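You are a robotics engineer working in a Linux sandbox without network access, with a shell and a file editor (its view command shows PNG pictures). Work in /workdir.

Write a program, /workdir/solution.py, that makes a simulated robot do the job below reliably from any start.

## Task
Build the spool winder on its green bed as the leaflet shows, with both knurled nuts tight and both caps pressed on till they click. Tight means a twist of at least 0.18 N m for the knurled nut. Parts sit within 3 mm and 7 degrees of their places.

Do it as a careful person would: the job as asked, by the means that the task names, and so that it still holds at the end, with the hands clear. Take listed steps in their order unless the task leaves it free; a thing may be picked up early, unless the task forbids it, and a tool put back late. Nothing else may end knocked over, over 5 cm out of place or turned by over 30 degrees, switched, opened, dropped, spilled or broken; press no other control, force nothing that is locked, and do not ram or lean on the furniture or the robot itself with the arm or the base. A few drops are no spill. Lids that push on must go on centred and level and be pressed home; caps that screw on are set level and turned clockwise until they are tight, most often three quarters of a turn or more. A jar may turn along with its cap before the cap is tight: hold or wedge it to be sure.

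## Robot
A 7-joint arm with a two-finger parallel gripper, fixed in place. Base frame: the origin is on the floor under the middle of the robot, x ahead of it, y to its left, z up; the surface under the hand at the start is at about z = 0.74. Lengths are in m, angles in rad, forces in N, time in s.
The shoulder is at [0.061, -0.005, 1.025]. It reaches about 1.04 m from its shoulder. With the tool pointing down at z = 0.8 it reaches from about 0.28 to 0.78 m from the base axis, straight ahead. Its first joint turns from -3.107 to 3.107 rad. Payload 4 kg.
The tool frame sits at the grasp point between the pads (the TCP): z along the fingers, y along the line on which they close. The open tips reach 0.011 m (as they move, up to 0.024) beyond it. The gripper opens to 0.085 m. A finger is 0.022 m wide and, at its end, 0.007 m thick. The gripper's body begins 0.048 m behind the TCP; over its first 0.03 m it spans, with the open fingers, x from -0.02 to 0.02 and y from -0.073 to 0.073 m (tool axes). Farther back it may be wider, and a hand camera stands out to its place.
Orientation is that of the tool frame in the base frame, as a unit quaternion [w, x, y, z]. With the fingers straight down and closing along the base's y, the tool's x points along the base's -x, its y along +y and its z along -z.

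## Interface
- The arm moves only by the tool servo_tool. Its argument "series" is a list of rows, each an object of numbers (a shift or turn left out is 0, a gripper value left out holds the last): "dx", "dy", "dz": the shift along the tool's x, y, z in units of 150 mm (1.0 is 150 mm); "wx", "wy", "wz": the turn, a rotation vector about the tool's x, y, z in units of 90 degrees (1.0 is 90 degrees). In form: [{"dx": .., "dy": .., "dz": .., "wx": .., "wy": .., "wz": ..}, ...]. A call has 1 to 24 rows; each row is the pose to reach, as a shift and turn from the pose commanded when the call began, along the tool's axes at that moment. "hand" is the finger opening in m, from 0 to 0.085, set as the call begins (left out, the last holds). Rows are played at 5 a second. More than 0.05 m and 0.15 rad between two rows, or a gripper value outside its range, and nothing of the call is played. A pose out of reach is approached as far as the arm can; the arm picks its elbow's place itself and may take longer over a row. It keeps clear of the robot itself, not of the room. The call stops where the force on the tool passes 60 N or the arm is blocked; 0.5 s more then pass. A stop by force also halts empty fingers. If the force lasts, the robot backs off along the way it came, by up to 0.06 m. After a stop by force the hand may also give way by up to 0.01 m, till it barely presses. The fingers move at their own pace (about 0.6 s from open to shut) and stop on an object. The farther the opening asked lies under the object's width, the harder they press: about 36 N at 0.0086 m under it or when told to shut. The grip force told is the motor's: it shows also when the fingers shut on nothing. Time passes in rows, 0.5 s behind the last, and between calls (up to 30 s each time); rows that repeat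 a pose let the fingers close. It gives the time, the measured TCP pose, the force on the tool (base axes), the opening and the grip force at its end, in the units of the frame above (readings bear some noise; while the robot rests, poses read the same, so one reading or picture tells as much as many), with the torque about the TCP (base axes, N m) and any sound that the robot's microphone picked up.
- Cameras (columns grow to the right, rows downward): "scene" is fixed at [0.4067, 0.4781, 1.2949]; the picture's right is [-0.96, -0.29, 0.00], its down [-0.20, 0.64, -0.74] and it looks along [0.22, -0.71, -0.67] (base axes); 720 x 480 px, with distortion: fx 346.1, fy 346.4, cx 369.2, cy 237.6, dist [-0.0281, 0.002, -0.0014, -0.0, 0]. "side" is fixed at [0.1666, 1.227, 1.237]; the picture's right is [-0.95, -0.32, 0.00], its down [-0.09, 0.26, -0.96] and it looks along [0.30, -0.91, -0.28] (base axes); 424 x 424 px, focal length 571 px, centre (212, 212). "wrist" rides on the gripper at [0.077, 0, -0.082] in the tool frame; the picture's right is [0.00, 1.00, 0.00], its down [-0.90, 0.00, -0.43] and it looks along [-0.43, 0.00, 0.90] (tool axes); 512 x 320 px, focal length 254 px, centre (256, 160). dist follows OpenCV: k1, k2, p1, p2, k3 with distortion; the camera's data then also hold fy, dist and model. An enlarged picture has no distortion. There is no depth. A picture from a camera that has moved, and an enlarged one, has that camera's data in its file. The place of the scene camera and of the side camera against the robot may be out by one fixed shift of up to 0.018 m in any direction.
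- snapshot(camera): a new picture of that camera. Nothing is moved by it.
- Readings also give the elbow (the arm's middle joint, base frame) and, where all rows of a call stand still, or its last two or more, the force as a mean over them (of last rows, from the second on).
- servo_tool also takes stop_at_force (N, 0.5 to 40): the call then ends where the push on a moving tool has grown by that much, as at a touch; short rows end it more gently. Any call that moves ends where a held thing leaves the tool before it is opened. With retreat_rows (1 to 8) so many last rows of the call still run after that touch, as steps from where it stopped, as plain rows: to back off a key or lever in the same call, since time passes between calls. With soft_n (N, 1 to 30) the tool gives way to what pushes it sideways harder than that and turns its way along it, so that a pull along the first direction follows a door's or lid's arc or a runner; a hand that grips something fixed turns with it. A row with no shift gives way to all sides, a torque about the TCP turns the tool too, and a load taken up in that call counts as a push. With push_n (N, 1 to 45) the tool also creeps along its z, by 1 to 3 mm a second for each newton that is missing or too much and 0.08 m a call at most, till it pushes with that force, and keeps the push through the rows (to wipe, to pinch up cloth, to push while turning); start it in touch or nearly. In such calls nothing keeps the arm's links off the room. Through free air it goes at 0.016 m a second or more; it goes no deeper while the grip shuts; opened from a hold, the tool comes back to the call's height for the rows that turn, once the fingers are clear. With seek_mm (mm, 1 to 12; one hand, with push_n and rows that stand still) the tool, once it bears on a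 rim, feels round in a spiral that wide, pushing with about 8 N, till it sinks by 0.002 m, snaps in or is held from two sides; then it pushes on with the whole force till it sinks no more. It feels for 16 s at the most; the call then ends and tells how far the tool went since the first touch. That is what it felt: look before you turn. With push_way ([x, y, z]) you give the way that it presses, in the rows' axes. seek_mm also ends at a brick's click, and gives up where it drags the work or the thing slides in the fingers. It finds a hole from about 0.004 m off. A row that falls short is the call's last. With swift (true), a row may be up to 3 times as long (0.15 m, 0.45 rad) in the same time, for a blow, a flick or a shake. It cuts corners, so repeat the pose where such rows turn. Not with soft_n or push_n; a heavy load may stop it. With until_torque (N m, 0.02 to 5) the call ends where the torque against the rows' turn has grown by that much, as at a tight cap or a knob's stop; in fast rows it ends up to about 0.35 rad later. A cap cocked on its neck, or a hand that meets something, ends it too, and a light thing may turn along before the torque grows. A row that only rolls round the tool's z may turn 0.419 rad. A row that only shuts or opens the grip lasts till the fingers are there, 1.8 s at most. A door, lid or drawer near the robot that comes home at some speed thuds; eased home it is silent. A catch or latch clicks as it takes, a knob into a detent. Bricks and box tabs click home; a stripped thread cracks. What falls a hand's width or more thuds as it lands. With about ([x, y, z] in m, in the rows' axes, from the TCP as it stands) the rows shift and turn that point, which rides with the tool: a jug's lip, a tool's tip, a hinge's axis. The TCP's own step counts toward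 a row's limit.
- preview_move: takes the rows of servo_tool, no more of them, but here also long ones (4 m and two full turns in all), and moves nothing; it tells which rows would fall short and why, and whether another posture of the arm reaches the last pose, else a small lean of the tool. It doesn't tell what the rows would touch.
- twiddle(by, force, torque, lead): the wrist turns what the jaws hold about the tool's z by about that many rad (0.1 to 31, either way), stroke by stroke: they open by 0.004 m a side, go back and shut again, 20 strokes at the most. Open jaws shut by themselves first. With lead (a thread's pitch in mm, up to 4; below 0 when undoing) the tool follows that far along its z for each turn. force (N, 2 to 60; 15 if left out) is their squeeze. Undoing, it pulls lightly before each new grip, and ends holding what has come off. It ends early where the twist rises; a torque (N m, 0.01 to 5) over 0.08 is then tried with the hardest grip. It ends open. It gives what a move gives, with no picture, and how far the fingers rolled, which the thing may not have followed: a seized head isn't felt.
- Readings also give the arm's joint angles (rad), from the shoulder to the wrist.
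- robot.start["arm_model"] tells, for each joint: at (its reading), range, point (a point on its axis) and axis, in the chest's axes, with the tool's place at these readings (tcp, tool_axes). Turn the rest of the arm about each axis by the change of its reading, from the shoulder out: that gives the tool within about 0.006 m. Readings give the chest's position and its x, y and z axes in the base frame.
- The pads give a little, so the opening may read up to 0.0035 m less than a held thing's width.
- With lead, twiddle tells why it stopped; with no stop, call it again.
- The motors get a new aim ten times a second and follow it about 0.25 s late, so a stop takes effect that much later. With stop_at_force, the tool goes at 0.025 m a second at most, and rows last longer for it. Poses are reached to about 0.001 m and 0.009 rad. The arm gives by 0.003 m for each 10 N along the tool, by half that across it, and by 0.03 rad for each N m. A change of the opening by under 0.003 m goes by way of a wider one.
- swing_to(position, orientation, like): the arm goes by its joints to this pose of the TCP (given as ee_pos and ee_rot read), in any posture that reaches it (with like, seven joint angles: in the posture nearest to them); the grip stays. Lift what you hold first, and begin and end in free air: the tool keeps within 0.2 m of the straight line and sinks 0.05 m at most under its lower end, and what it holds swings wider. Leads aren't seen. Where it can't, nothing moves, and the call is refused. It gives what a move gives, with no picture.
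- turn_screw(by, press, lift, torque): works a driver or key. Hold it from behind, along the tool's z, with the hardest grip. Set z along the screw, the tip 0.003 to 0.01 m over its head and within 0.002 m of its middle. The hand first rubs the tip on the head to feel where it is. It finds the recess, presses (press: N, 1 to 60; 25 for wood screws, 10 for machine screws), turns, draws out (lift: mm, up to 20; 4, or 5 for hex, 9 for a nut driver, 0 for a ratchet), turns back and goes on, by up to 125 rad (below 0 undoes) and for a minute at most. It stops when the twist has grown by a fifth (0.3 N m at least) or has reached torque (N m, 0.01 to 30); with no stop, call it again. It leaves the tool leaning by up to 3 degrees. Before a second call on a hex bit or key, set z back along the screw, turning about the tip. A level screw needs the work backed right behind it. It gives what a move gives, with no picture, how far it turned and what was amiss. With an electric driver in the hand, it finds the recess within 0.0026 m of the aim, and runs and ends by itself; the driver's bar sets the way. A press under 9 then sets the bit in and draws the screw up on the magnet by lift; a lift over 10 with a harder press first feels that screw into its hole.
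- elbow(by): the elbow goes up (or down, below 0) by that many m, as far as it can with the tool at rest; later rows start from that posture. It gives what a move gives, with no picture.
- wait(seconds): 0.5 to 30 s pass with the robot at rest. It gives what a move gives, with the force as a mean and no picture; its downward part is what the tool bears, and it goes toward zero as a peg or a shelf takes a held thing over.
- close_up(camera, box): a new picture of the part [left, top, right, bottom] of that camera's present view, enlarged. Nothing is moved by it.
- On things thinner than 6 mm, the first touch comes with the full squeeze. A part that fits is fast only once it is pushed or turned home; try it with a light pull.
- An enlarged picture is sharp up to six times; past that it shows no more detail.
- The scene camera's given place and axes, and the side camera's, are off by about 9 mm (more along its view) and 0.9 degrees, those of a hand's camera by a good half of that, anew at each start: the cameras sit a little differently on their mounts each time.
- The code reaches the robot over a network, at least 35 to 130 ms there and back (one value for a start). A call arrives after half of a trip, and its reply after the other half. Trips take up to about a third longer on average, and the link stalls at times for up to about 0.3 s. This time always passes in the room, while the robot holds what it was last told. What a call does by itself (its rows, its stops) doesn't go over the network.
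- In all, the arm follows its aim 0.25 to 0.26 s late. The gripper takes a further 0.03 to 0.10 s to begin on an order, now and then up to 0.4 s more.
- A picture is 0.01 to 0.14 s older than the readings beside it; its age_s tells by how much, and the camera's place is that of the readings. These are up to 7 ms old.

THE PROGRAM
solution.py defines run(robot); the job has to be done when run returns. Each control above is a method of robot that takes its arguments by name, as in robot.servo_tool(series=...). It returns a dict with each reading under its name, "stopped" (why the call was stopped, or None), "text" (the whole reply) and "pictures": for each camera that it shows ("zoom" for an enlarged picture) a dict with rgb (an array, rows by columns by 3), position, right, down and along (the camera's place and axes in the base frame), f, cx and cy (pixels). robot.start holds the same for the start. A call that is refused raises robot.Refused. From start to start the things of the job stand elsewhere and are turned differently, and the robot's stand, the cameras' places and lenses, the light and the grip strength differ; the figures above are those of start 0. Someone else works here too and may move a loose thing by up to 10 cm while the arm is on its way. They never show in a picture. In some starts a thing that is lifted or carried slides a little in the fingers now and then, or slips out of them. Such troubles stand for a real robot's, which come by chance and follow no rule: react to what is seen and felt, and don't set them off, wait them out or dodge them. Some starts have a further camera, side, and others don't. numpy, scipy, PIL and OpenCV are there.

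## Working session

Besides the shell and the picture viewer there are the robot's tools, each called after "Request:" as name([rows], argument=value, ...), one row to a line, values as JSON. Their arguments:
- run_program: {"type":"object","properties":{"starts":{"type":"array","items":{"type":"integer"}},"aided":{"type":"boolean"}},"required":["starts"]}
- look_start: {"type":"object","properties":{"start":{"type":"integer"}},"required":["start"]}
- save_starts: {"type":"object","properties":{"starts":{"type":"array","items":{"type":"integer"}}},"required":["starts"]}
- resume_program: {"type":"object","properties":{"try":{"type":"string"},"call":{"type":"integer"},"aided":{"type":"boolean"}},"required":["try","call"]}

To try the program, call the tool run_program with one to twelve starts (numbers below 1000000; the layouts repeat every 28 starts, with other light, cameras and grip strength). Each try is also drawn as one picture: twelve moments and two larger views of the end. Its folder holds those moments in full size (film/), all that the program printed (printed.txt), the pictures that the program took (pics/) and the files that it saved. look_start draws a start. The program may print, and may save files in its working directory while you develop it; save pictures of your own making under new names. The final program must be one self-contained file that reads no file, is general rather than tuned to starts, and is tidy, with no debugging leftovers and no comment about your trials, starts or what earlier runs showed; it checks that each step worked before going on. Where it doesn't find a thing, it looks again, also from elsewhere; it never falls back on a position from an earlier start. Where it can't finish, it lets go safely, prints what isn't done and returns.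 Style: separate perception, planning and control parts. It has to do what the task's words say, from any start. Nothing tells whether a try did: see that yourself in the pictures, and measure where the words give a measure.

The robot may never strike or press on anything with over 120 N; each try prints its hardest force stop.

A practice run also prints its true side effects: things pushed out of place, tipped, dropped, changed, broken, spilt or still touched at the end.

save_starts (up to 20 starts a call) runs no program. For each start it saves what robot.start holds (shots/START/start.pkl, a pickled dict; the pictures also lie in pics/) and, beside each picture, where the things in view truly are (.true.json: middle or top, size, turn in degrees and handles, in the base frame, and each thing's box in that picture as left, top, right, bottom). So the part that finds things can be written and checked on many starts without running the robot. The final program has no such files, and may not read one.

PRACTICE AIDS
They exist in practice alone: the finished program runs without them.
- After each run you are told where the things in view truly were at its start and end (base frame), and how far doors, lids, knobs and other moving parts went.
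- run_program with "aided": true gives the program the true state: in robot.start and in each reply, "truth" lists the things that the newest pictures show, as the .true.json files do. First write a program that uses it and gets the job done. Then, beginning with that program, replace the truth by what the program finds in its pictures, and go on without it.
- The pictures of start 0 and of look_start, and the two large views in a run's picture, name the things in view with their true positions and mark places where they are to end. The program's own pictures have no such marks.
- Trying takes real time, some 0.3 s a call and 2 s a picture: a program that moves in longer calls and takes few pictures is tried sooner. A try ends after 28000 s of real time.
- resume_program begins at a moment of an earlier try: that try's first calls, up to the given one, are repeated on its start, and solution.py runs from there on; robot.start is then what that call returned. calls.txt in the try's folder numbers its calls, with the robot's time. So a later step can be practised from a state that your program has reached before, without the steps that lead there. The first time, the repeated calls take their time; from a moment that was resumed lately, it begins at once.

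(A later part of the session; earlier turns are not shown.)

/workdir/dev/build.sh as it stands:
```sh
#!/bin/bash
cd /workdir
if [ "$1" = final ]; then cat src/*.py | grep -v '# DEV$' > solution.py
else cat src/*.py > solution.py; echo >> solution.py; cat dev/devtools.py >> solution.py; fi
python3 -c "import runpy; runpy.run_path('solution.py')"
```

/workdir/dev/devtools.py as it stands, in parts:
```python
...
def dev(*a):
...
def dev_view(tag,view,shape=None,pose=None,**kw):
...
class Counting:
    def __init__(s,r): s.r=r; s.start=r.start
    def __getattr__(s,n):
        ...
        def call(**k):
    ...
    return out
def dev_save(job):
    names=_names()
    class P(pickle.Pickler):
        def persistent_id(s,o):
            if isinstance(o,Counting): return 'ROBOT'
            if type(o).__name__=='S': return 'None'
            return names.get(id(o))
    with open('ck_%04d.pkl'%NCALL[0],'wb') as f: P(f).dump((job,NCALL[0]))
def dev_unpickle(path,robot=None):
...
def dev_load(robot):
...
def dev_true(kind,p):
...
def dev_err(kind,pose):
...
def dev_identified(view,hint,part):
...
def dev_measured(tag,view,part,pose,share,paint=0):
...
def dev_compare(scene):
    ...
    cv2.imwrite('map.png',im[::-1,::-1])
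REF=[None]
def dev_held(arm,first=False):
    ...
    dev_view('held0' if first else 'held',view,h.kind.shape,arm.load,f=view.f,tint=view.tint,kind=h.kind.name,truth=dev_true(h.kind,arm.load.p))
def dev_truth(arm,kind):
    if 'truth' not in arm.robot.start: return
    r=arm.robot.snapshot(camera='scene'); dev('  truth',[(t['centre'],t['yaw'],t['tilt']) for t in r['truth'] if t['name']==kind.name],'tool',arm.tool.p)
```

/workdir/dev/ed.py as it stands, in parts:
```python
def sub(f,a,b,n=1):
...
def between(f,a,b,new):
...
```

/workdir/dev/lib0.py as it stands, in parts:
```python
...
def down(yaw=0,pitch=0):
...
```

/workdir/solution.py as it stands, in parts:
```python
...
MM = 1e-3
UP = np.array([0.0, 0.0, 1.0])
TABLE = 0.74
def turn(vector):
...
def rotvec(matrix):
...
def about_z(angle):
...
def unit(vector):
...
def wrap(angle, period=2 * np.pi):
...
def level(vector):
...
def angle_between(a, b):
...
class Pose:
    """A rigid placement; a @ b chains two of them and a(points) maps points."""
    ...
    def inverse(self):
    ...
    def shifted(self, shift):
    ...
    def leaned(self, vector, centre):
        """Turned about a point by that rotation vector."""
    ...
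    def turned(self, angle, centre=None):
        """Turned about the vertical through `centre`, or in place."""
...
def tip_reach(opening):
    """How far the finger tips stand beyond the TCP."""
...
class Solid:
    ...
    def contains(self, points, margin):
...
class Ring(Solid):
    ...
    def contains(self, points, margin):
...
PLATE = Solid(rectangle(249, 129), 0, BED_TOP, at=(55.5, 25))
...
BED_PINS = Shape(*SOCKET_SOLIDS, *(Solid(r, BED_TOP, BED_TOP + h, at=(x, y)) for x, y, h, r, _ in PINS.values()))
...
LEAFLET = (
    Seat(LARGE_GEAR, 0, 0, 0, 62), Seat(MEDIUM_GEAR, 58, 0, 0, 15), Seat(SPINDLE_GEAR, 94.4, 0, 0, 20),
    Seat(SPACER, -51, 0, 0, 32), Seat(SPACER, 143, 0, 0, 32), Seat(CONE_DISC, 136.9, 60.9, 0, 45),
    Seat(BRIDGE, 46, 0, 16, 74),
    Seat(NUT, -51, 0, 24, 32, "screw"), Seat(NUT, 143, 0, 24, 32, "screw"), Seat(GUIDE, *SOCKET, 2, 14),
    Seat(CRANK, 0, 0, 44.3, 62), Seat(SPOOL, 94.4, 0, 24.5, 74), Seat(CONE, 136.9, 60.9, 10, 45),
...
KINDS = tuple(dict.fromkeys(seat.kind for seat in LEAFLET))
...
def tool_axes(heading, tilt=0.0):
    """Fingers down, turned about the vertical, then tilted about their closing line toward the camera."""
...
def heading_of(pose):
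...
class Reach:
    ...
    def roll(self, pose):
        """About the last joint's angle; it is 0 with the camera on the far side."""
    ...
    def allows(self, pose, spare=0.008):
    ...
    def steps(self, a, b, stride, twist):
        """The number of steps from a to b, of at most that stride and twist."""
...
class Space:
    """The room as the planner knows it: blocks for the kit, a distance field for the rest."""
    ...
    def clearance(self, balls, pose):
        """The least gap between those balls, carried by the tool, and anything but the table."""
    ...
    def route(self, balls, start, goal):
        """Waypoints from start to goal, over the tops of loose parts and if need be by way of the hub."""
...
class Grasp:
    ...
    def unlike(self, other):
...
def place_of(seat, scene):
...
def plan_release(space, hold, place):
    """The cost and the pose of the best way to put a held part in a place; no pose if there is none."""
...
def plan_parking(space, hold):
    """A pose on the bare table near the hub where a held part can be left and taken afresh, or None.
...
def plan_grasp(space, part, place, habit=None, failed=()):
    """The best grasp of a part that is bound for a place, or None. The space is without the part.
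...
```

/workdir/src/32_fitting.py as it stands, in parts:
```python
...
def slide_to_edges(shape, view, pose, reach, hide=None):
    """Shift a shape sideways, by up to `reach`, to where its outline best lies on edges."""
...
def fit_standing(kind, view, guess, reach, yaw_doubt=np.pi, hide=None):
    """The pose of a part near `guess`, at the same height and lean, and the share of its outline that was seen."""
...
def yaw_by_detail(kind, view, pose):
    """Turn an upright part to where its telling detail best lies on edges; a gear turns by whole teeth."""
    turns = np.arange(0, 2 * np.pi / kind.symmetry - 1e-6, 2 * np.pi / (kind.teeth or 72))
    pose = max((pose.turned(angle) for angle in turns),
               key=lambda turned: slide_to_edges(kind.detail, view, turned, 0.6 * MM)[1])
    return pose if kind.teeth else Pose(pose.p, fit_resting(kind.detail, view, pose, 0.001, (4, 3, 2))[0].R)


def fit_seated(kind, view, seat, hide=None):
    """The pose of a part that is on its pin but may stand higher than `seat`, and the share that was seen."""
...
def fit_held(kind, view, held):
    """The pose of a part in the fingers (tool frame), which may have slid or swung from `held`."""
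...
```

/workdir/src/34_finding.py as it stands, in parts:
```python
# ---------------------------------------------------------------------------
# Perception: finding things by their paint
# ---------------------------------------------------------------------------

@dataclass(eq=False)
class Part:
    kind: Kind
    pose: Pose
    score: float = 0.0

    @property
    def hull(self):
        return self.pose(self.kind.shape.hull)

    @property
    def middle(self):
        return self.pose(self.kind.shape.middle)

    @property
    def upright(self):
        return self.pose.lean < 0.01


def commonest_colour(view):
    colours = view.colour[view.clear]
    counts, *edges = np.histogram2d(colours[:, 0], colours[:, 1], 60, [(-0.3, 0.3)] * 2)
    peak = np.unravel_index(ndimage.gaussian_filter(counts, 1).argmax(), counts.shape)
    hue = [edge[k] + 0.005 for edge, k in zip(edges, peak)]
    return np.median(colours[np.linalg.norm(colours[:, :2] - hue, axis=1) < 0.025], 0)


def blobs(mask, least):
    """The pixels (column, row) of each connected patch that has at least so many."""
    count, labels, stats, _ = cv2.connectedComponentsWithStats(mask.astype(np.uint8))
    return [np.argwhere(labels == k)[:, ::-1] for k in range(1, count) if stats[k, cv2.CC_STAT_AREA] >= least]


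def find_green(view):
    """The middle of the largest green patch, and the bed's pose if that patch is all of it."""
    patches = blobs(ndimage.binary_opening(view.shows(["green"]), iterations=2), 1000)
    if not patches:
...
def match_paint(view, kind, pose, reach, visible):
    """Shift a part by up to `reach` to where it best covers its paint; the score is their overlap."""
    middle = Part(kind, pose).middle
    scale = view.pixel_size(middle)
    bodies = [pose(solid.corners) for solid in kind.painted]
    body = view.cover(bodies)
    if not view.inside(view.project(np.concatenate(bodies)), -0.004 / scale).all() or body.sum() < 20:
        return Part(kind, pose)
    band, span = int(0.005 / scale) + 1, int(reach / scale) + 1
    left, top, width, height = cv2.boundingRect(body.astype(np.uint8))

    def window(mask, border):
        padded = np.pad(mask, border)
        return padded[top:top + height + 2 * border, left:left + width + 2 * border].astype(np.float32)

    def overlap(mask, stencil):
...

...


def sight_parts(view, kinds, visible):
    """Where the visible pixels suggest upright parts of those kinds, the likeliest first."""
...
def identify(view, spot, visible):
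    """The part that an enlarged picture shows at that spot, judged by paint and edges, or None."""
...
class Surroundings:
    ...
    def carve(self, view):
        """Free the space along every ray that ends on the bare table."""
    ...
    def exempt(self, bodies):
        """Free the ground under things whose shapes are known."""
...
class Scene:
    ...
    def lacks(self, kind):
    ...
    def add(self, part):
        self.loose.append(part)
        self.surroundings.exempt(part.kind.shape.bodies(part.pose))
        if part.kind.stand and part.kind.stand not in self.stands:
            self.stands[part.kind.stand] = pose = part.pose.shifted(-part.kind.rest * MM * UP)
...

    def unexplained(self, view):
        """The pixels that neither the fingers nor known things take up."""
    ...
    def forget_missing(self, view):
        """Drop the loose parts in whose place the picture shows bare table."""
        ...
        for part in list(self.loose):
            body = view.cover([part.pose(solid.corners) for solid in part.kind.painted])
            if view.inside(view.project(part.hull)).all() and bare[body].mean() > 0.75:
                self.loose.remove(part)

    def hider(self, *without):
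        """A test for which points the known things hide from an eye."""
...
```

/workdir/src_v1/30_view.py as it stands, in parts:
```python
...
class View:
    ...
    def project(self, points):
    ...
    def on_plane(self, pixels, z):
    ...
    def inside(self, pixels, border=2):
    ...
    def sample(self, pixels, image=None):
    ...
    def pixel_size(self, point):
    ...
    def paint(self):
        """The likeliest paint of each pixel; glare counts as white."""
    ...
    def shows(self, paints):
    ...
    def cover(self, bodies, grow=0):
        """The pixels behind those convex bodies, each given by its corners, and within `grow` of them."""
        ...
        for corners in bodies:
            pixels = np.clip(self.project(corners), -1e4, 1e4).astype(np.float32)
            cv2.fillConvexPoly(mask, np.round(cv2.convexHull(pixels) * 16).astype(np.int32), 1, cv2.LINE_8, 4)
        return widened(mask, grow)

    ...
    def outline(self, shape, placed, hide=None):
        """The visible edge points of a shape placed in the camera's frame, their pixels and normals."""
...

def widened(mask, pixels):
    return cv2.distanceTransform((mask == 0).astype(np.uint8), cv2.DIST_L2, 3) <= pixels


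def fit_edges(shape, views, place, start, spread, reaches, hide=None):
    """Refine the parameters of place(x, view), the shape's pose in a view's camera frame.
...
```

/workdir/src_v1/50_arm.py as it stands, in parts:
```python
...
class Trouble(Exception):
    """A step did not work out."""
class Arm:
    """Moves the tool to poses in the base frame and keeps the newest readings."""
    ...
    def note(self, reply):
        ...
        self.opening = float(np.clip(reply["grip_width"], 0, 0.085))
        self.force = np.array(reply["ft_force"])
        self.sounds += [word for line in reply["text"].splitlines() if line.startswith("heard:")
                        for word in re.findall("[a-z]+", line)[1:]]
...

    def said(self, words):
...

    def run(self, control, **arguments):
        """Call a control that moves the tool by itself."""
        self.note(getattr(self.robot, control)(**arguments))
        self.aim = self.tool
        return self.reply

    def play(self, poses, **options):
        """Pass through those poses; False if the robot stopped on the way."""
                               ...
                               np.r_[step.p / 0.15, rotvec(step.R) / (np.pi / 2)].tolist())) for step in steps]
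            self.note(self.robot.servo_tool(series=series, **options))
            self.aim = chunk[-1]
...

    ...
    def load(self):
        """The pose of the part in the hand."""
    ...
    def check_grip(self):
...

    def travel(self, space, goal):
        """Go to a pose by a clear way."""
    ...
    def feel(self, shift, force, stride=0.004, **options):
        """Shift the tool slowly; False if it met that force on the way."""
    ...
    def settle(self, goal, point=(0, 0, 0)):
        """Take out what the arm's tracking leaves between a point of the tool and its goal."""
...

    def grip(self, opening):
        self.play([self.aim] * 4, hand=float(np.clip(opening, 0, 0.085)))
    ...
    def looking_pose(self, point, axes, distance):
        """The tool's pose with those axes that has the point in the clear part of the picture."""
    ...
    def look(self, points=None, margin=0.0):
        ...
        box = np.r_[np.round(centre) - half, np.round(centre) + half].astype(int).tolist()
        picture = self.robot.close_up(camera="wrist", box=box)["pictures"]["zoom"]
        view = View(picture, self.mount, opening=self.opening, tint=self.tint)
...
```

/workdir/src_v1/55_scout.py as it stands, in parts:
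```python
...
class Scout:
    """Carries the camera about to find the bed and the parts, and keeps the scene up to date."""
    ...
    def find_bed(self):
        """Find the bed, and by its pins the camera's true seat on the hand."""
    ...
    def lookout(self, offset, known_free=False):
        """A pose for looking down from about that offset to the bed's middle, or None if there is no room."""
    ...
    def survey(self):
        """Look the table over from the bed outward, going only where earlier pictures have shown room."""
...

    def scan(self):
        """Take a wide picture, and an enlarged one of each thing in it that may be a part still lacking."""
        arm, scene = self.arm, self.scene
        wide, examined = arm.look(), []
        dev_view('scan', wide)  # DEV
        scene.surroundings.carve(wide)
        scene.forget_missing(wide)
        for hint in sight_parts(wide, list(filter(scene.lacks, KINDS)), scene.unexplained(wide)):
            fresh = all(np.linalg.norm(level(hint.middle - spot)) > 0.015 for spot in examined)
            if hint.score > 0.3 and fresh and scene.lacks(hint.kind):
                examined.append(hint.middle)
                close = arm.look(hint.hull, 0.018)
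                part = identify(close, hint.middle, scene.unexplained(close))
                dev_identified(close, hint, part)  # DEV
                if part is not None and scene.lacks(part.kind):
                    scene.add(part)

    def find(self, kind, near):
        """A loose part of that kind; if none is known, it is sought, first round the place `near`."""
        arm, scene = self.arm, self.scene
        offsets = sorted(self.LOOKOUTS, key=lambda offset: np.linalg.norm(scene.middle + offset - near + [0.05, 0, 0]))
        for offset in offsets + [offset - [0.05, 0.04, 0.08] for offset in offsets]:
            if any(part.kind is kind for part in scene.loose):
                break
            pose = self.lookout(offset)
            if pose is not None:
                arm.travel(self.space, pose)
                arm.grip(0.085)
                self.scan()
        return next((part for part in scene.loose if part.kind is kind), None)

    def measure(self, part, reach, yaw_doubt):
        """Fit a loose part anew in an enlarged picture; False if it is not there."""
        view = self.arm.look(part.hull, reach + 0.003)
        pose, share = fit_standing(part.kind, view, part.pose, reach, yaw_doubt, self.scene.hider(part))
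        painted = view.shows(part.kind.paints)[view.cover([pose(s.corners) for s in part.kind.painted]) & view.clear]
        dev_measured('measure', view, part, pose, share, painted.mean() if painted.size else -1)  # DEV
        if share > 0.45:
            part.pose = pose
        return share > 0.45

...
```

```bash
cd /workdir; grep -A9 "===== cone disc" runs/018_start10/log.txt | cut -c1-160; grep "cone disc" runs/018_start10/log.txt | head -3 | cut -c1-200; python3 - <<'EOF'
import json
T=json.load(open('/workdir/shots/10/pics/000_scene.true.json'))
T=T.get('things',T) if isinstance(T,dict) else T
for t in T: print(t['name'],t['centre'],t.get('size'),t['yaw'])
EOF
ps aux | grep plan_all | head -3; tail -3 /tmp/plan_b.txt
```

```text
[357 #215] ===== cone disc
[364 #218]   measure cone disc d [-0.34  0.84  0.  ] 0.0 s0.96 p0.94 err[0 0 0] y0 t0
[365 #219]  grasp heading -165 tilt 24
[370 #222]   measure cone disc d [ 0.08 -0.05  0.  ] 0.0 s0.92 p0.92 err[0 0 0] y0 t0
[374 #226]   measure cone disc d [-0.44  0.1   0.  ] -0.0 s0.82 p0.86 err[0 0 0] y0 t0
[374 #226]  gripped 0.0457 20.8 [-0.1  0.5  0.1]
[374 #227]   held cone disc d [0. 0. 0.] [0. 0. 0.] s0.97 err[0 0 0] y0 t0 0.0457
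[382 #230]   held cone disc d [ 0.58  0.04 -1.04] [ 0.04 -2.55  0.  ] s0.90 err[0 1 0] y0 t2 0.0457
[387 #232]    >> stopped in row 18: touch [-1.0, 0.2, -0.1] 0.0457
[387 #232]  lowered [-0.4   0.1   0.83] [-1.   0.2 -0.1]
[52 #38] id cone disc 0.81 [ 0.84 -0.25] ['cone disc 0.89 0.76', 'crank handle 0.57 0.20'] -> cone disc err[1 0 0] y0 t0
[357 #215] ===== cone disc
[364 #218]   measure cone disc d [-0.34  0.84  0.  ] 0.0 s0.96 p0.94 err[0 0 0] y0 t0
large gear [0.5, 0.197, 0.767] [0.076, 0.076, 0.054] 107.0
medium gear [0.401, 0.32, 0.748] [0.047, 0.047, 0.015] -148.0
spindle gear [0.724, 0.209, 0.777] [0.033, 0.033, 0.074] 68.0
gear bridge [0.691, 0.033, 0.756] [0.222, 0.034, 0.008] -87.0
spacer [0.457, -0.135, 0.748] [0.017, 0.016, 0.016] -99.0
spacer [0.417, 0.041, 0.748] [0.017, 0.016, 0.016] -108.0
crank handle [0.653, 0.259, 0.76] [0.072, 0.027, 0.04] 107.0
bare spool [0.395, -0.234, 0.76] [0.03, 0.029, 0.04] 87.0
thread guide [0.69, -0.255, 0.774] [0.013, 0.017, 0.065] -90.0
cone disc [0.833, -0.249, 0.745] [0.048, 0.046, 0.01] 158.0
silk cone [0.483, -0.232, 0.777] [0.042, 0.042, 0.074] -106.0
knurled nut [0.628, -0.243, 0.747] [0.026, 0.025, 0.014] 121.0
knurled nut [0.644, -0.164, 0.747] [0.026, 0.025, 0.014] 15.0
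crank cap [0.67, -0.112, 0.747] [0.021, 0.021, 0.015] 81.0
spool cap [0.398, -0.051, 0.747] [0.017, 0.017, 0.015] -77.0
agent     4113  0.0  0.0   4320  2640 ?        S    22:01   0:00 grep plan_all
7 42s ['spindle gear sway0 g1 t48 o-0', 'park spindle gear', 'gear bridge sway0 g2 t0 o-0', 'park crank cap', 'park spool cap']
9 34s ['spacer sway0 g0 t40 o-7', 'park spacer', 'park knurled nut', 'spool cap sway0 g0 t48 o-6', 'park spool cap']
11 38s ['spool cap sway0 g0 t0 o-4']
```

```bash
cd /workdir; cat > src/33_fallen.py <<'EOF'
# ---------------------------------------------------------------------------
# Perception: parts that have fallen and may lie anyhow
# ---------------------------------------------------------------------------

class Silhouette:
    """A coarse map of a picture's votes: above 0 where it shows a part's paint, below where the part would show."""

    SPAN = 36                    # cells across the part

    def __init__(self, view, votes, shape, spot):
        self.view, self.scale = view, view.pixel_size(spot) * self.SPAN / shape.size
        self.votes = cv2.resize(votes, None, fx=self.scale, fy=self.scale, interpolation=cv2.INTER_AREA)

    def stencil(self, bodies):
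        mask = np.zeros(self.votes.shape, np.uint8)
        for corners in bodies:
            fill_hull(mask, (self.view.project(corners) + 0.5) * self.scale - 0.5)
        return mask

    def score(self, bodies):
        return float((self.stencil(bodies) * self.votes).sum())

    def sight_line(self, bodies, middle):
        """The direction in which `middle` lies if the bodies are shifted to gather the most votes."""
        mask, reach = self.stencil(bodies), self.SPAN // 3
        left, top, width, height = cv2.boundingRect(mask)
        pixel = self.view.project(middle)
        if width:
            window = np.pad(self.votes, reach)[top:top + height + 2 * reach, left:left + width + 2 * reach]
            scores = cv2.matchTemplate(window, np.float32(mask[top:top + height, left:left + width]), cv2.TM_CCORR)
            pixel = pixel + (np.array(cv2.minMaxLoc(scores)[3]) - reach) / self.scale
        return unit(self.view.on_plane(pixel, middle[2]) - self.view.camera.p)


def meeting_point(eyes, directions):
    across = [np.eye(3) - np.outer(direction, direction) for direction in directions]
    return np.linalg.lstsq(np.concatenate(across), np.concatenate([a @ eye for a, eye in zip(across, eyes)]))[0]


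def attitudes(kind):
    """Rotations that spread evenly over all the ways in which a part can lie."""
    heights = np.linspace(1, 0 if kind.reversible else -1, 80 if kind.reversible else 160)
    spins = np.radians(np.arange(0, 360, 18)) if kind.symmetry == 1 else [0.0]
    return [about_z(2.4 * k) @ turn([0, np.arccos(height), 0]) @ about_z(spin)
            for k, height in enumerate(heights) for spin in spins]


def climb(merit, pose, shape):
    """Shift and turn a pose in ever smaller steps while its merit grows."""
    best = merit(pose)
    for size in (0.08, 0.08, 0.04, 0.04, 0.02, 0.02):
        for step in np.diag([shape.size] * 3 + [2.0] * 3) * size:
            for twist in (step, -step):
                tried = pose.leaned(twist[3:], pose(shape.middle)).shifted(twist[:3])
                value = merit(tried)
                if value > best:
                    best, pose = value, tried
                    break
    return best, pose


def fit_freely(shape, views, pose, reaches, hide):
    """Refine a pose in all six ways on the edges in several views; also the share of them that was seen."""
    def moved(x):
        return pose.leaned(x[3:], pose(shape.middle)).shifted(x[:3])

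    x, share = fit_edges(shape, views, lambda x, view: view.camera.inverse() @ moved(x), np.zeros(6),
                         [0.003] * 3 + [0.1] * 3, reaches, hide)
    return moved(x), share


def fit_fallen(kind, views, votes, spot, hide):
    """The pose of a part that lies anyhow near a spot, and a score from 0 to 1 for how well the views bear it out."""
    shape = kind.shape
    maps = [Silhouette(view, vote, shape, spot) for view, vote in zip(views, votes)]
    painted = np.concatenate([solid.corners for solid in kind.painted])

    def bodies(pose):
        return [pose(solid.corners) for solid in kind.painted]

    def merit(pose):
        sunk = max(0.0, TABLE - pose(shape.hull)[:, 2].min() - 0.05 * shape.size) / shape.size
        return sum(silhouette.score(bodies(pose)) for silhouette in maps) - 2000 * sunk

    def aligned(axes):
        pose = Pose(spot - axes @ (painted.min(0) + painted.max(0)) / 2, axes)
        lines = [silhouette.sight_line(bodies(pose), spot) for silhouette in maps]
        return pose.shifted(meeting_point([view.camera.p for view in views], lines) - spot)

    guesses = sorted(map(aligned, attitudes(kind)), key=merit, reverse=True)[:14]
    distinct = []
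    for value, pose in sorted((climb(merit, guess, shape) for guess in guesses), key=lambda peak: -peak[0]):
        axes = slice(0, 3) if kind.symmetry == 1 else 2
        if all(np.abs(pose.R[:, axes] - other.R[:, axes]).max() > 0.3 for other in distinct):
            distinct.append(pose)

    def score(fit):
        return fit[1] * merit(fit[0]) / max(1, sum(silhouette.stencil(bodies(fit[0])).sum() for silhouette in maps))

    pose, share = max((fit_freely(shape, views, pose, (10, 6, 4), hide) for pose in distinct[:3]), key=score)
    spins = np.arange(4) / 4 * 2 * np.pi / (kind.teeth or kind.symmetry) if kind.symmetry > 1 else [0.0]
    fit = max((fit_freely(shape, views, pose @ Pose(R=about_z(spin)), (5, 3, 2.5), hide) for spin in spins), key=score)
    return settled(kind, fit[0]), score(fit)


def settled(kind, pose):
    """A fitted pose, made exact where the part plainly stands upright or on the table."""
    middle = pose(kind.shape.middle)
    if kind.reversible and pose.R[:, 2] @ [-0.3, 0, 1] < 0:
        pose = pose.leaned(np.pi * pose.R[:, 0], middle)
    if pose.lean < 0.07:
        pose = Pose(pose.p, about_z(pose.yaw))
    height = pose(kind.shape.hull)[:, 2].min() - TABLE
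    return pose.shifted(-height * UP) if height < 2.5 * MM else pose


EOF
cat > /tmp/e2.py <<'EOF'
exec(open('/workdir/dev/ed.py').read())
sub('30_view.py','''            pixels = np.clip(self.project(corners), -1e4, 1e4).astype(np.float32)
            cv2.fillConvexPoly(mask, np.round(cv2.convexHull(pixels) * 16).astype(np.int32), 1, cv2.LINE_8, 4)
''','''            fill_hull(mask, self.project(corners))
''')
sub('30_view.py','''def widened(mask''','''def fill_hull(mask, pixels):
    hull = cv2.convexHull(np.clip(pixels, -1e4, 1e4).astype(np.float32))
    cv2.fillConvexPoly(mask, np.round(hull * 16).astype(np.int32), 1, cv2.LINE_8, 4)


def widened(mask''')
sub('32_fitting.py','''    pose = max((pose.turned(angle) for angle in turns),
               key=lambda turned: slide_to_edges(kind.detail, view, turned, 0.6 * MM)[1])
''','''    merits = np.array([slide_to_edges(kind.detail, view, pose.turned(angle), 0.6 * MM)[1] for angle in turns])
    pose = pose.turned(turns[merits.argmax()]) if merits.max() > 1.05 * merits[0] else pose
''')
sub('34_finding.py','''    @property
    def upright(self):
        return self.pose.lean < 0.01
''','''    @property
    def upright(self):
        return self.pose.lean < 0.01

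    @property
    def painted(self):
        return [self.pose(solid.corners) for solid in self.kind.painted]

    def paint_share(self, view):
        """How much of the part's place in a picture shows its paint."""
        body = view.cover(self.painted) & view.clear
        return view.shows(self.kind.paints)[body].sum() / max(1, body.sum())
''')
sub('34_finding.py','''            body = view.cover([part.pose(solid.corners) for solid in part.kind.painted])
            if view.inside(view.project(part.hull)).all() and bare[body].mean() > 0.75:
                self.loose.remove(part)
''','''            if view.inside(view.project(part.hull)).all() and bare[view.cover(part.painted)].mean() > 0.75:
                self.loose.remove(part)

    def votes(self, view, kind):
        """For each pixel, how much it speaks for (1) or against (-1) an unknown part of that kind being there."""
        parts = self.loose + self.built
        alike = view.cover([body for part in parts if set(part.kind.paints) & set(kind.paints)
                            for body in part.painted], 3)
        screened = view.cover(BED_PINS.bodies(self.bed) + [body for part in parts for body in part.painted])
        return np.select([alike | ~view.clear, view.shows(kind.paints), screened], [0, 1, -0.3], -1).astype(np.float32)

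    def stray_patches(self, view, kind):
        """The middles (pixels) of patches of a kind's paint that no known part accounts for and that fit its size."""
        middles = []
        for patch in blobs(ndimage.binary_closing(view.shows(kind.paints[:1]) & (self.votes(view, kind) > 0)), 12):
            spot = view.on_plane(patch.mean(0), TABLE + 0.02)
            areas = [view.cover(Part(kind, Pose(spot, axes)).painted[:len(kind.painted) // len(kind.paints) or 1]).sum()
                     for axes in (np.eye(3), turn([np.pi / 2, 0, 0]))]
            if 0.25 * min(areas) < len(patch) < 4 * max(areas) and view.inside(patch, 0).mean() > 0.98:
                middles.append(patch.mean(0))
        return middles
''')
sub('34_finding.py','''        self.loose.append(part)
        self.surroundings.exempt(part.kind.shape.bodies(part.pose))
        if part''','''        self.loose.insert(0, part)
        self.surroundings.exempt(part.kind.shape.bodies(part.pose))
        if part.upright and part''')
sub('34_finding.py','''    bodies = [pose(solid.corners) for solid in kind.painted]
    body = view.cover(bodies)''','''    bodies = Part(kind, pose).painted
    body = view.cover(bodies)''')
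# ---- arm
sub('50_arm.py','''    def run(self, control, **arguments):
        """Call a control that moves the tool by itself."""
        self.note(getattr(self.robot, control)(**arguments))
        self.aim = self.tool
        return self.reply
''','''    def call(self, control, **arguments):
        try:
            return getattr(self.robot, control)(**arguments)
        except self.robot.Refused as refusal:
            raise Trouble(f"the robot refused {control}: {refusal}") from refusal

    def run(self, control, **arguments):
        """Call a control that moves the tool by itself."""
        self.note(self.call(control, **arguments))
        self.aim = self.tool
''')
sub('50_arm.py','self.note(self.robot.servo_tool(series=series, **options))','self.note(self.call("servo_tool", series=series, **options))')
sub('50_arm.py','self.robot.close_up(camera="wrist", box=box)','self.call("close_up", camera="wrist", box=box)')
sub('50_arm.py','''        self.force = np.array(reply["ft_force"])
''','''        self.force, self.twist = np.array(reply["ft_force"]), reply["moment"][2]
''')
# ---- scout
between('55_scout.py','    def scan(self):',None,'''    def scan(self):
        """Take a wide picture, and an enlarged one of each thing in it that may be a part still lacking."""
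        arm, scene = self.arm, self.scene
        wide, examined = arm.look(), []
        dev_view('scan', wide, tint=wide.tint)  # DEV
        scene.surroundings.carve(wide)
        scene.forget_missing(wide)
        for hint in sight_parts(wide, list(filter(scene.lacks, KINDS)), scene.unexplained(wide)):
            fresh = all(np.linalg.norm(level(hint.middle - spot)) > 0.015 for spot in examined)
            if hint.score > 0.3 and fresh and scene.lacks(hint.kind):
                examined.append(hint.middle)
                close = arm.look(hint.hull, 0.018)
                part = identify(close, hint.middle, scene.unexplained(close))
                dev_identified(close, hint, part)  # DEV
                if part is not None and scene.lacks(part.kind):
                    scene.add(part)
        return wide

    def find(self, kind, near):
        """A loose part of that kind, or None. One that has gone missing is sought, first round the place `near`."""
        arm, scene, studied = self.arm, self.scene, []
        offsets = sorted(self.LOOKOUTS, key=lambda offset: np.linalg.norm(scene.middle + offset - near + [0.05, 0, 0]))
        for count, offset in enumerate(offsets + [offset - [0.05, 0.04, 0.08] for offset in offsets]):
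            if not scene.lacks(kind) or count >= 4 and any(part.kind is kind for part in scene.loose):
                break
            pose = self.lookout(offset)
            if pose is not None and arm.can_travel(self.space, pose):
                arm.travel(self.space, pose)
                arm.grip(0.085)
                self.seek_fallen(self.scan(), near, studied)
        return next((part for part in scene.loose if part.kind is kind), None)

    def seek_fallen(self, wide, near, studied):
        """Study the patches in a wide picture that may be lacking parts, but for those `studied` twice already."""
        scene = self.scene
        for kind in filter(scene.lacks, KINDS):
            lines = [wide.on_plane(pixel, TABLE + np.arange(4, 90, 2.0)[:, None] * MM)
                     for pixel in scene.stray_patches(wide, kind)]
            for line in sorted(lines, key=lambda line: np.linalg.norm(line[8] - near))[:2]:
                repeats = sum(other is kind and np.linalg.norm(spot - line[8]) < 0.03 for other, spot in studied)
                if repeats < 2 and scene.lacks(kind):
                    studied.append((kind, line[8]))
                    part = self.study(kind, line, 1.0 * repeats)
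                    if part is not None:
                        scene.add(part)

    def vantages(self, spot, distance, first_heading):
        """Up to three poses for looking at a spot from sides as unlike as can be."""
        arm, space, chosen = self.arm, self.space, []
        poses = [arm.looking_pose(spot, tool_axes(first_heading + np.radians(heading), np.radians(tilt)), distance)
                 for tilt in (-12, 0, 15, 30, 45) for heading in range(0, 360, 30)]
        sides = [(pose, unit(pose(arm.camera_on_tool.p) - spot)) for pose in poses
                 if arm.reach.allows(pose) and space.clearance(arm.balls, pose) > 0.015]
        while sides and len(chosen) < 3:
            taken = [side for _, side in chosen] or [UP]
            chosen.append(max(sides, key=lambda option: min(angle_between(option[1], side) for side in taken)))
        return sorted((pose for pose, _ in chosen), key=arm.reach.roll)

    def study(self, kind, line, first_heading):
        """The part of that kind that lies somewhere on a line of sight, or None."""
        arm, scene, size, views = self.arm, self.scene, kind.shape.size, []
        for pose in self.vantages(line[8], 0.21 + size / 3, first_heading):
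            if arm.can_travel(self.space, pose):
                arm.travel(self.space, pose)
                views.append(arm.look(line[:30], 0.7 * size))
        if len(views) < 2:
            return None
        votes = [scene.votes(view, kind) for view in views]
        crowding = sum(view.sample(view.project(line)[None], ndimage.gaussian_filter(
            np.maximum(vote, 0), size / 5 / view.pixel_size(line[8])))[0] for view, vote in zip(views, votes))
        pose, score = fit_fallen(kind, views, votes, line[crowding.argmax()], scene.hider())
        part = Part(kind, pose, score)
        if part.upright and kind.detail:
            part.pose = yaw_by_detail(kind, views[0], pose)
        dev_studied(arm, part, views, votes, line[crowding.argmax()], scene)  # DEV
        return part if score > 0.25 else None

    def measure(self, part, reach, yaw_doubt):
        """Fit a loose part anew in an enlarged picture, which is returned; None if the part is not there."""
        view = self.arm.look(part.hull, reach + 0.003)
        pose, share = fit_standing(part.kind, view, part.pose, reach, yaw_doubt if part.upright else 0,
                                   self.scene.hider(part))
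        dev_measured('measure', view, part, pose, share, Part(part.kind, pose).paint_share(view))  # DEV
        if share < 0.45 or Part(part.kind, pose).paint_share(view) < 0.2:
            return None
        part.pose = pose
        return view

    def find_seated(self, kind, goal):
        """The part that an enlarged picture shows on a seat, or None."""
        view = self.arm.look(goal(kind.shape.hull), 0.008)
        pose, share = fit_seated(kind, view, goal, self.scene.hider())
        part = Part(kind, pose)
        dev_measured('seated', view, Part(kind, goal), pose, share, part.paint_share(view))  # DEV
        return part if share > 0.45 and part.paint_share(view) > 0.4 else None


''')
sub('50_arm.py','''    def travel(self, space, goal):''','''    def can_travel(self, space, goal):
        return space.route(self.balls, self.aim, goal) is not None

    def travel(self, space, goal):''')
open('/workdir/src/60_job.py','w').write('''# ---------------------------------------------------------------------------
# Control: taking parts and putting them down
# ---------------------------------------------------------------------------

class Handler:
    """Picks parts up, keeps track of them in the fingers, and lets go of them."""

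    def __init__(self, arm, scout):
        self.arm, self.scout, self.scene = arm, scout, scout.scene
        self.last_seen = self.scene.middle
        self.failed = []

    def plan(self, part, place, habit=None, *without):
        place = place if part.upright or part.kind.stand else None
        return plan_grasp(Space(self.arm.reach, self.scene, part, *without), part, place, habit, self.failed)

    def sight(self, part, reach, yaw_doubt):
        self.last_seen = part.middle
        if self.scout.measure(part, reach, yaw_doubt) is None:
            self.scene.loose.remove(part)
            raise Trouble("it is no longer where it was")

    def approach(self, part, place):
        """Hover before a part, looking again until the planned grasp stays the same; None if there is no room."""
        arm, grasp = self.arm, None
        for look in range(4):
            former, grasp = grasp, self.plan(part, place, grasp)
            if grasp is None:
                break
            self.failed.append(grasp)
            arm.travel(self.scout.space, grasp.hover)
            self.failed.pop()
            if former is not None and grasp.unlike(former) < 0.12 or look == 3:
                break
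            arm.grip(grasp.hold.grip.approach)
            self.sight(part, 0.006, 0.15 if part.kind.symmetry == 1 else np.pi)
        return grasp

    def take(self, part, place):
        """Close the fingers on a part; False if there is no room for them."""
        arm, grasp = self.arm, self.approach(part, place)
        if grasp is None:
            return False
        dev(' grasp heading %.0f tilt %.0f' % (np.degrees(heading_of(grasp.tool)), grasp.hold.tilt), 'lean %.0f' % np.degrees(part.pose.lean), grasp.hold.pose(np.array([grasp.hold.grip.x, 0, np.mean(grasp.hold.grip.span)]) * MM) * 1e3)  # DEV
        self.failed.append(grasp)
        arm.grip(grasp.hold.grip.approach)
        if not arm.feel(grasp.tool.p - arm.aim.p, 6, 0.005):
            raise Trouble("the fingers met something on the way down")
        planned = part.middle
        self.sight(part, 0.004, 0.05)
        arm.settle(grasp.tool.shifted(part.middle - planned))
        arm.grip(0)
        self.scene.loose.remove(part)
        hold = arm.hold = grasp.hold
        arm.check_grip()
        view = self.scout.measure(part, 0.002, 0.05)
        if view is not None:
            hold.pose = arm.tool.inverse() @ part.pose.leaned(grasp.sway, part.middle)
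        hold.seen = fit_held(part.kind, view or arm.look(part.hull, 0.008), hold.pose)[0]
        if view is None or not part.upright:
            hold.pose = hold.seen
        dev(' gripped', arm.opening, arm.reply['grip_force'], arm.force)  # DEV
        self.failed.pop()
        return True

    def lift(self, force):
        """Draw the held part straight up, over the pins if it is on the bed; False if that force does not free it."""
        arm = self.arm
        on_bed = PLATE.contains(level(self.scene.bed.inverse()(arm.load.p)), -0.01)
        lowest = arm.load(arm.hold.kind.shape.hull)[:, 2].min()
        free = arm.feel(max(0.022, on_bed * (TABLE + 0.09 - lowest)) * UP, force)
        arm.check_grip()
        return free

    def check_hold(self):
        """Look whether the held part has slid or swung in the fingers, and allow for it."""
        arm, hold, shape = self.arm, self.arm.hold, self.arm.hold.kind.shape
        view = arm.look(arm.load(shape.hull), 0.008)
        seen, share = fit_held(hold.kind, view, hold.seen)
        change = seen @ hold.seen.inverse()
        slide = seen(shape.middle) - hold.seen(shape.middle)
        dev_held(arm, view, seen, share, slide, change)  # DEV
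        if share > 0.45 and np.linalg.norm(rotvec(change.R)) > np.clip(2.6 * MM / shape.size, 0.03, 0.16):
            hold.pose, hold.seen = change @ hold.pose, seen
        elif share > 0.45 and np.linalg.norm(slide) > 0.7 * MM:
            hold.pose, hold.seen = hold.pose.shifted(slide), hold.seen.shifted(slide)

    def carry(self, goal, height):
        """Bring the held part to that height over a pose."""
        arm = self.arm
        arm.travel(self.scout.space, goal.shifted((height + 0.005) * UP) @ arm.hold.pose.inverse())
        self.check_hold()
        if arm.hold.kind.symmetry == 0 and goal.lean < 0.1:
            goal = Pose(goal.p, about_z(arm.load.yaw))
        above = goal.shifted(height * UP) @ arm.hold.pose.inverse()
        if np.linalg.norm(above.R - arm.aim.R) > 0.03:
            arm.travel(self.scout.space, above.shifted(0.005 * UP))
        arm.move(above)
        arm.settle(above, arm.hold.pose.p)
        arm.check_grip()

    def park(self):
        """Put the held part on the table and let go of it."""
        arm = self.arm
        goal = plan_parking(self.scout.space, arm.hold)
        if goal is None:
            raise Trouble("there is no room to put it down")
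        dev(' park', goal.p, 'lean %.0f' % np.degrees(goal.lean))  # DEV
        self.carry(goal, 0.025)
        arm.feel(-0.032 * UP, 4, 0.003)
        arm.check_grip()
        part = Part(arm.hold.kind, Pose([*arm.load.p[:2], TABLE], about_z(arm.load.yaw)))
        self.let_go()
        if goal.lean < 0.1:
            self.scene.loose.insert(0, part)

    def let_go(self):
        """Ease off, open the fingers and draw them straight up."""
        arm = self.arm
        self.last_seen, released = arm.load.p, arm.hold.grip.released
        arm.ease()
        arm.hold = None
        arm.grip(released)
        self.rise()

    def rise(self):
        arm = self.arm
        arm.feel(0.03 * UP, 10, 0.005)
        lifts = (arm.aim.shifted(height * UP) for height in (0.05, 0.035, 0.02))
        arm.move(next(filter(arm.reach.allows, lifts), arm.aim))

    def make_room(self, part, place):
        """Move away a neighbour that leaves no room to grasp a part."""
        others = [other for other in self.scene.loose if other is not part and not other.kind.stand]
        for other in sorted(others, key=lambda other: np.linalg.norm(other.middle - part.middle))[:3]:
            if self.plan(part, place, None, other) is not None and self.take(other, None) and self.lift(20):
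                return self.park()
        self.scene.loose.remove(part)
        raise Trouble("there is no room to grasp it")

    def clear(self):
        """After trouble, get the hand empty and clear of everything."""
        arm = self.arm
        arm.aim = arm.tool
        if arm.holds and (arm.load.p[2] > TABLE + 0.1 or self.lift(8)):
            self.park()
        elif arm.holds:
            self.let_go()
        else:
            if arm.hold is not None:
                self.last_seen = arm.tool.p
            arm.hold = None
            arm.grip(arm.opening + 0.009)
            self.rise()


# ---------------------------------------------------------------------------
# Control: fitting a part that is held over its seat
# ---------------------------------------------------------------------------

class Fitter:
    """Slides, screws or presses the held part onto a seat, where its foot is to stand at the height `floor`."""

    TIGHT, TIGHTENING = 0.22, 0.28
    PITCH = 1.25

    def __init__(self, arm, seat, spot):
        self.arm, self.seat, self.spot = arm, seat, spot
        self.tight = False
        arm.sounds.clear()

    @property
    def height(self):
        """How far the held part stands over its seat, in mm."""
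        return (self.arm.load.p[2] - self.spot[2]) / MM

    @property
    def fast(self):
        """Whether the part has been fastened as its seat asks."""
        clicked = self.arm.sounds.count("snap") > self.arm.sounds.count("pop")
        return {"slide": True, "screw": self.tight, "press": clicked}[self.seat.fastening]

    def fit(self):
        {"slide": self.slide_on, "screw": self.screw_on, "press": self.press_on}[self.seat.fastening]()

    def lower(self, force=6):
        """Lower the held part until it bears on something, and tell its height then."""
        self.arm.feel(-(self.height + 2.5) * MM * UP, force, 0.003)
        self.arm.check_grip()
        dev(' lowered', (self.arm.load.p - self.spot) * 1e3, self.arm.force)  # DEV
        return self.height

    def push(self, poses, force, **options):
        """Pass through those poses while pushing straight down."""
        return self.arm.play(poses, push_n=force, push_way=(-self.arm.aim.R[2]).tolist(), **options)

    def seek(self):
        """Feel round for the pin under the held part."""
        self.push([self.arm.aim] * 3, 8, seek_mm=4)

    def wiggle(self, angle):
        """Turn the held part to and fro under a light push."""
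        arm = self.arm
        self.push([arm.aim.turned(angle * np.sin(phase), arm.load.p) for phase in np.linspace(0, 2 * np.pi, 21)[1:]], 5)

    def slide_on(self):
        seat = self.seat
        for attempt in range(6):
            if self.lower(8 if attempt else 6) < 2:
                return
            if attempt in (2, 4) and seat.kind.symmetry:
                self.wiggle(seat.kind.play)
            elif attempt in (1, 3):
                self.seek()
        if self.height > seat.entry - seat.z - 4:
            raise Trouble("it does not go on")

    def press_on(self):
        for _ in range(3):
            if self.lower() > 3 and self.lower(8) > 3:
                self.seek()
            for force in (14, 20):
                if not self.fast and self.height < 4.5:
                    self.push([self.arm.aim] * 5, force)
                    dev(' pressed', force, self.height, self.arm.force)  # DEV
            if self.fast:
                return
        raise Trouble("it does not click")

    def screw_on(self):
        """Turn the nut onto its stud in one long stroke, try it with a light pull, and tighten it."""
        arm = self.arm
        for attempt in range(3):
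            self.lower()
            if attempt:
                self.seek()
            start = arm.aim
            self.push([arm.aim] * 4, 4)
            for _ in range(2):
                self.push([arm.aim.turned(-0.15 * k, arm.load.p) for k in range(1, 16)], 4)
            caught = not arm.feel(0.004 * UP, 4, 0.001)
            dev(' caught', caught, self.height, arm.force)  # DEV
            arm.check_grip()
            if caught:
                return self.tighten()
            arm.move(arm.aim.shifted(0.004 * UP), start.shifted(0.008 * UP))
        raise Trouble("its thread does not catch")

    def tighten(self):
        """Run down a nut that is on its thread till the twist has twice shown it to be tight."""
        arm, grip = self.arm, self.arm.hold.grip
        height, rises = float(np.clip(self.height, 0, 8)), 0
        arm.ease()
        for _ in range(8):
            self.centre(grip, height)
            arm.run("twiddle", by=2.5 if rises else 31, force=15, torque=self.TIGHTENING, lead=self.PITCH)
            dev(' twiddled', (arm.load.p - self.spot) * 1e3)  # DEV
            if arm.said("shut on nothing"):
                raise Trouble("it came off its stud")
            height = float(np.clip(self.height, 0, height))
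            if arm.said("twist at the wrist rose"):
                height, rises = 0.0, rises + 1
                self.tight = rises > 1 or self.resists(grip)
            if self.tight:
                return
        raise Trouble("it does not get tight")

    def centre(self, grip, height):
        """Set the open fingers upright round a nut at that height on its stud."""
        arm = self.arm
        arm.grip(grip.approach)
        tcp = self.spot + ((height + grip.floor) * MM + tip_reach(grip.width * MM)) * UP
        goal = Pose(tcp, tool_axes(heading_of(arm.tool)))
        arm.move(goal, stop_at_force=8)
        arm.settle(goal)
        arm.hold.pose = goal.inverse() @ Pose(self.spot + height * MM * UP)

    def resists(self, grip):
        """Whether the nut bears the twist that counts as tight."""
        arm = self.arm
        self.centre(grip, 0.0)
        if arm.reach.roll(arm.aim) < -1.5:
            arm.move(arm.aim.turned(1.0))
        arm.grip(0)
        arm.check_grip()
        start, lack = arm.aim, self.TIGHT - arm.twist
        if lack > 0:
            arm.play([start.turned(-0.025 * k) for k in range(1, 13)], until_torque=max(lack, 0.02))
        dev(' tight?', lack, wrap(arm.tool.yaw - start.yaw), arm.reply['moment'])  # DEV
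        return lack <= 0 or arm.said("the torque grew")


# ---------------------------------------------------------------------------
# The job
# ---------------------------------------------------------------------------

class Step:
    """One part's way to its seat: it is looked at and moved until it is seen there and known to be fast."""

    MOST_MOVES = 14

    def __init__(self, handler, seat):
        self.handler, self.arm, self.scout, self.scene = handler, handler.arm, handler.scout, handler.scene
        self.seat, self.place = seat, place_of(seat, self.scene)
        self.goal = self.place.poses[0]
        self.fitter = Fitter(self.arm, seat, self.goal.p)
        self.may_be_seated = False
        handler.failed.clear()

    def carry_out(self):
        troubled = False
        for _ in range(self.MOST_MOVES):
            try:
                if troubled:
                    self.handler.clear()
                troubled = False
                part = self.locate()
                if self.is_on_seat(part) and self.is_fitted(part):
                    self.scene.loose.remove(part)
                    self.scene.built.append(part)
                    return
                self.move(part)
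            except Trouble as trouble:
                troubled = True
                print(f"{self.seat.kind.name}: {trouble}")
                dev('TROUBLE', trouble); dev_truth(self.arm, self.seat.kind)  # DEV
        raise Trouble(f"the {self.seat.kind.name} could not be fitted")

    def locate(self):
        kind, scene = self.seat.kind, self.scene
        if scene.lacks(kind) and self.may_be_seated:
            part = self.scout.find_seated(kind, self.goal)
            if part is not None:
                scene.loose.insert(0, part)
        self.may_be_seated = False
        part = self.scout.find(kind, self.handler.last_seen)
        if part is None:
            raise Trouble("it was not found")
        return part

    def is_on_seat(self, part):
        return part.upright and np.linalg.norm(level(part.pose.p - self.goal.p)) < 3 * MM

    def is_fitted(self, part):
        symmetry = part.kind.symmetry
        askew = symmetry in (1, 2) and abs(wrap(part.pose.yaw - self.scene.bed.yaw, 2 * np.pi / symmetry)) > 0.095
        return part.pose.p[2] - self.goal.p[2] < 4.5 * MM and not askew and self.fitter.fast

    def move(self, part):
        """Take the part to its seat or, if no grasp does for that, to a place from where one will."""
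        handler, arm = self.handler, self.arm
        upright, may_be_threaded = part.upright, self.seat.fastening == "screw" and self.is_on_seat(part)
        if not handler.take(part, self.place):
            return handler.make_room(part, self.place)
        if not handler.lift(5 if may_be_threaded else 20):
            if not may_be_threaded:
                raise Trouble("it does not come free")
            self.may_be_seated = True
            self.fitter.tighten()
            return handler.let_go()
        goal = plan_release(self.scout.space, arm.hold, self.place)[1]
        if goal is None or not (upright or part.kind.stand):
            return handler.park()
        handler.carry(goal, self.place.rise)
        if arm.hold.tilt > self.place.most_tilt + 12:
            return handler.park()
        self.goal, self.may_be_seated = goal, True
        self.fitter.fit()
        handler.let_go()


def withdraw(handler):
    """Leave the hand empty and well above the bed."""
    arm, scout = handler.arm, handler.scout
    for _ in range(3):
        try:
            handler.clear()
            arm.travel(scout.space, scout.lookout(scout.LOOKOUTS[0], known_free=True))
            return
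        except Trouble as trouble:
            print(f"withdrawing: {trouble}")
    if arm.holds:
        arm.feel(-0.3 * UP, 4, 0.005)
        handler.let_go()


def run(robot):
    robot = Counting(robot)  # DEV
    handler = dev_load(robot)  # DEV
    if handler is None:  # DEV
        arm = Arm(robot)
        scout = Scout(arm)
        scout.find_bed()
        scout.survey()
        dev_compare(scout.scene)  # DEV
        handler = Handler(arm, scout)
    try:
        for seat in LEAFLET[len(handler.scene.built):]:
            dev_save(handler); dev('=====', seat.kind.name)  # DEV
            Step(handler, seat).carry_out()
        print("done")
    except Trouble as trouble:
        print("Not done:", trouble)
    withdraw(handler)
    dev_end(handler)  # DEV
''')
sub('50_arm.py','''    def grip(self, opening):''','''    def ease(self):
        """Give way to a push or pull along the vertical."""
        load = np.sign(self.force[2]) * np.clip(abs(self.force[2]) - 2, 0, 30)
        self.play([self.aim.shifted(0.3 * MM * load * UP)] * 2)

    def grip(self, opening):''')
f='/workdir/dev/devtools.py'; s=open(f).read()
i=s.index('REF=[None]'); j=s.index('def dev_truth')
s=s[:i]+'''def dev_held(arm,view,seen,share,slide,change):
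    h=arm.hold
    dev('  held',h.kind.name,'d',slide*1e3,np.degrees(rotvec(change.R)),'s%.2f'%share,dev_err(h.kind,arm.load),arm.opening)
    dev_view('held',view,h.kind.shape,arm.tool@seen,f=view.f,tint=view.tint,kind=h.kind.name,truth=dev_true(h.kind,arm.load.p))
def dev_studied(arm,part,views,votes,spot,scene):
    dev('STUDY',part.kind.name,'score %.2f'%part.score,np.round(part.middle*1e3),'lean %.0f'%np.degrees(part.pose.lean),dev_err(part.kind,part.pose))
    ims=[]
    for v,w in zip(views,votes):
        im=np.ascontiguousarray(v.rgb[...,::-1]).copy()
        for p in v.outline(part.kind.shape,v.camera.inverse()@part.pose,scene.hider())[1]: cv2.circle(im,(int(p[0]*16),int(p[1]*16)),10,(0,255,0),-1,cv2.LINE_AA,4)
        ims.append(im)
    cv2.imwrite('study%04d.jpg'%NCALL[0],np.hstack(ims))
    dev_pickle('study%04d.pkl'%NCALL[0],dict(kind=part.kind,views=[dict(pic=dict(right=v.given.R[:,0],down=v.given.R[:,1],along=v.given.R[:,2],position=v.given.p,f=v.f,cx=v.centre[0]+.5,cy=v.centre[1]+.5,rgb=v.rgb),mount=arm.mount,tool=v.tool,opening=v.opening,tint=v.tint) for v in views],spot=spot,things=(scene.bed,scene.loose,scene.built,scene.stands),pose=part.pose,truth=dev_true(part.kind,part.middle)))
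def dev_end(handler):
    if 'truth' not in handler.arm.robot.start: return
    r=handler.arm.robot.snapshot(camera='wrist'); bed=handler.scene.bed
    for t in r['truth']:
        if any(t['name']==k.name for k in KINDS): dev('END',t['name'],np.round(bed.inverse()(t['centre'])*1e3),'yaw %.0f'%wrap(t['yaw']-np.degrees(bed.yaw),360),'tilt',t['tilt'])
import os, json
HOOK=json.load(open('/workdir/dev/hook.json')) if os.path.exists('/workdir/dev/hook.json') else {}
DROPPED=set(); _travel=Arm.travel
def _dropping(arm,space,goal):
    h=arm.hold
    if h is not None and h.kind.name in HOOK.get('drop',{}) and h.kind.name not in DROPPED:
        DROPPED.add(h.kind.name); rng=np.random.default_rng(int(arm.tool.p[0]*1e6)); path=space.route(arm.balls,arm.aim,goal)
        poses=[]; last=arm.aim
        for g in path:
            n=arm.reach.steps(last,g,0.02,0.09); poses+=arm.reach.between(last,g,np.arange(1,n+1)/n); last=g
        lo,hi=HOOK['drop'][h.kind.name]; k=max(1,min(len(poses)-1,int(rng.uniform(lo,hi)*len(poses))))
        arm.play(poses[:k]); dev('DROP',h.kind.name,arm.load.p); arm.play((poses[k:]+[last]*3)[:5],hand=min(0.085,arm.opening+0.012)); arm.play(poses[k+5:]+[last]*4,hand=0.0); arm.check_grip()
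    return _travel(arm,space,goal)
if HOOK.get('drop'): Arm.travel=_dropping
'''+s[j:]
s=s.replace('''def dev_save(job):
    names''','''def dev_save(job): dev_pickle('ck_%04d.pkl'%NCALL[0],(job,NCALL[0]))
def dev_pickle(path,obj):
    names''').replace('''with open('ck_%04d.pkl'%NCALL[0],'wb') as f: P(f).dump((job,NCALL[0]))''','''with open(path,'wb') as f: P(f).dump(obj)''')
s=s.replace("def __init__(s,r): s.r=r; s.start=r.start","def __init__(s,r): s.r=r; s.start=r.start; s.Refused=r.Refused")
open(f,'w').write(s)
EOF
python3 /tmp/e2.py; dev/build.sh; python3 -m pyflakes solution.py 2>/dev/null | head;  cat /tmp/plan_a.txt /tmp/plan_b.txt | sort -n | tail -n +12
```

```text
11 38s ['spool cap sway0 g0 t0 o-4']
12 39s ['spacer sway0 g0 t32 o-5', 'park spacer', 'park knurled nut']
13 25s []
14 32s ['park knurled nut', 'crank cap sway0 g0 t0 o-4']
15 25s ['gear bridge sway6 g0 t0 o0', 'park crank cap']
16 24s ['knurled nut sway0 g0 t0 o-4', 'crank handle sway6 g1 t24 o4']
17 26s []
18 18s []
20 30s ['park spool cap']
```

```bash
cd /workdir; ls src dev; dev/build.sh; wc -l solution.py; cat /tmp/plan_a.txt /tmp/plan_b.txt | sort -n | tail -n +20; ps aux | grep -c "plan_all"; grep -n "class \|^def " src/60_job.py
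```

```text
dev:
bedfit0.py
bedfit1.py
build.sh
cal8.npy
data.py
devtools.py
dims.py
ed.py
exp.sh
lib0.py
mont.py
plan_all.py
rect.py
resume.pkl
t1.py
tab.py
tab2.py

src:
00_head.py
10_geometry.py
15_hand.py
20_shapes.py
25_kit.py
30_view.py
32_fitting.py
33_fallen.py
34_finding.py
40_planning.py
50_arm.py
55_scout.py
60_job.py
2329 solution.py
19 30s ['medium gear sway0 g0 t0 o-4', 'crank cap sway0 g0 t0 o-4']
20 30s ['park spool cap']
21 34s ['spacer sway0 g0 t32 o-5', 'park spacer', 'park knurled nut', 'park spool cap']
22 37s ['park knurled nut', 'crank handle sway0 g1 t24 o-4']
23 28s ['park spool cap']
24 29s ['park knurled nut', 'park knurled nut']
25 31s []
26 21s ['park crank cap', 'spool cap sway0 g0 t0 o4']
27 28s ['knurled nut sway0 g0 t0 o8']
1
5:class Handler:
161:class Fitter:
297:class Step:
372:def withdraw(handler):
387:def run(robot):
```

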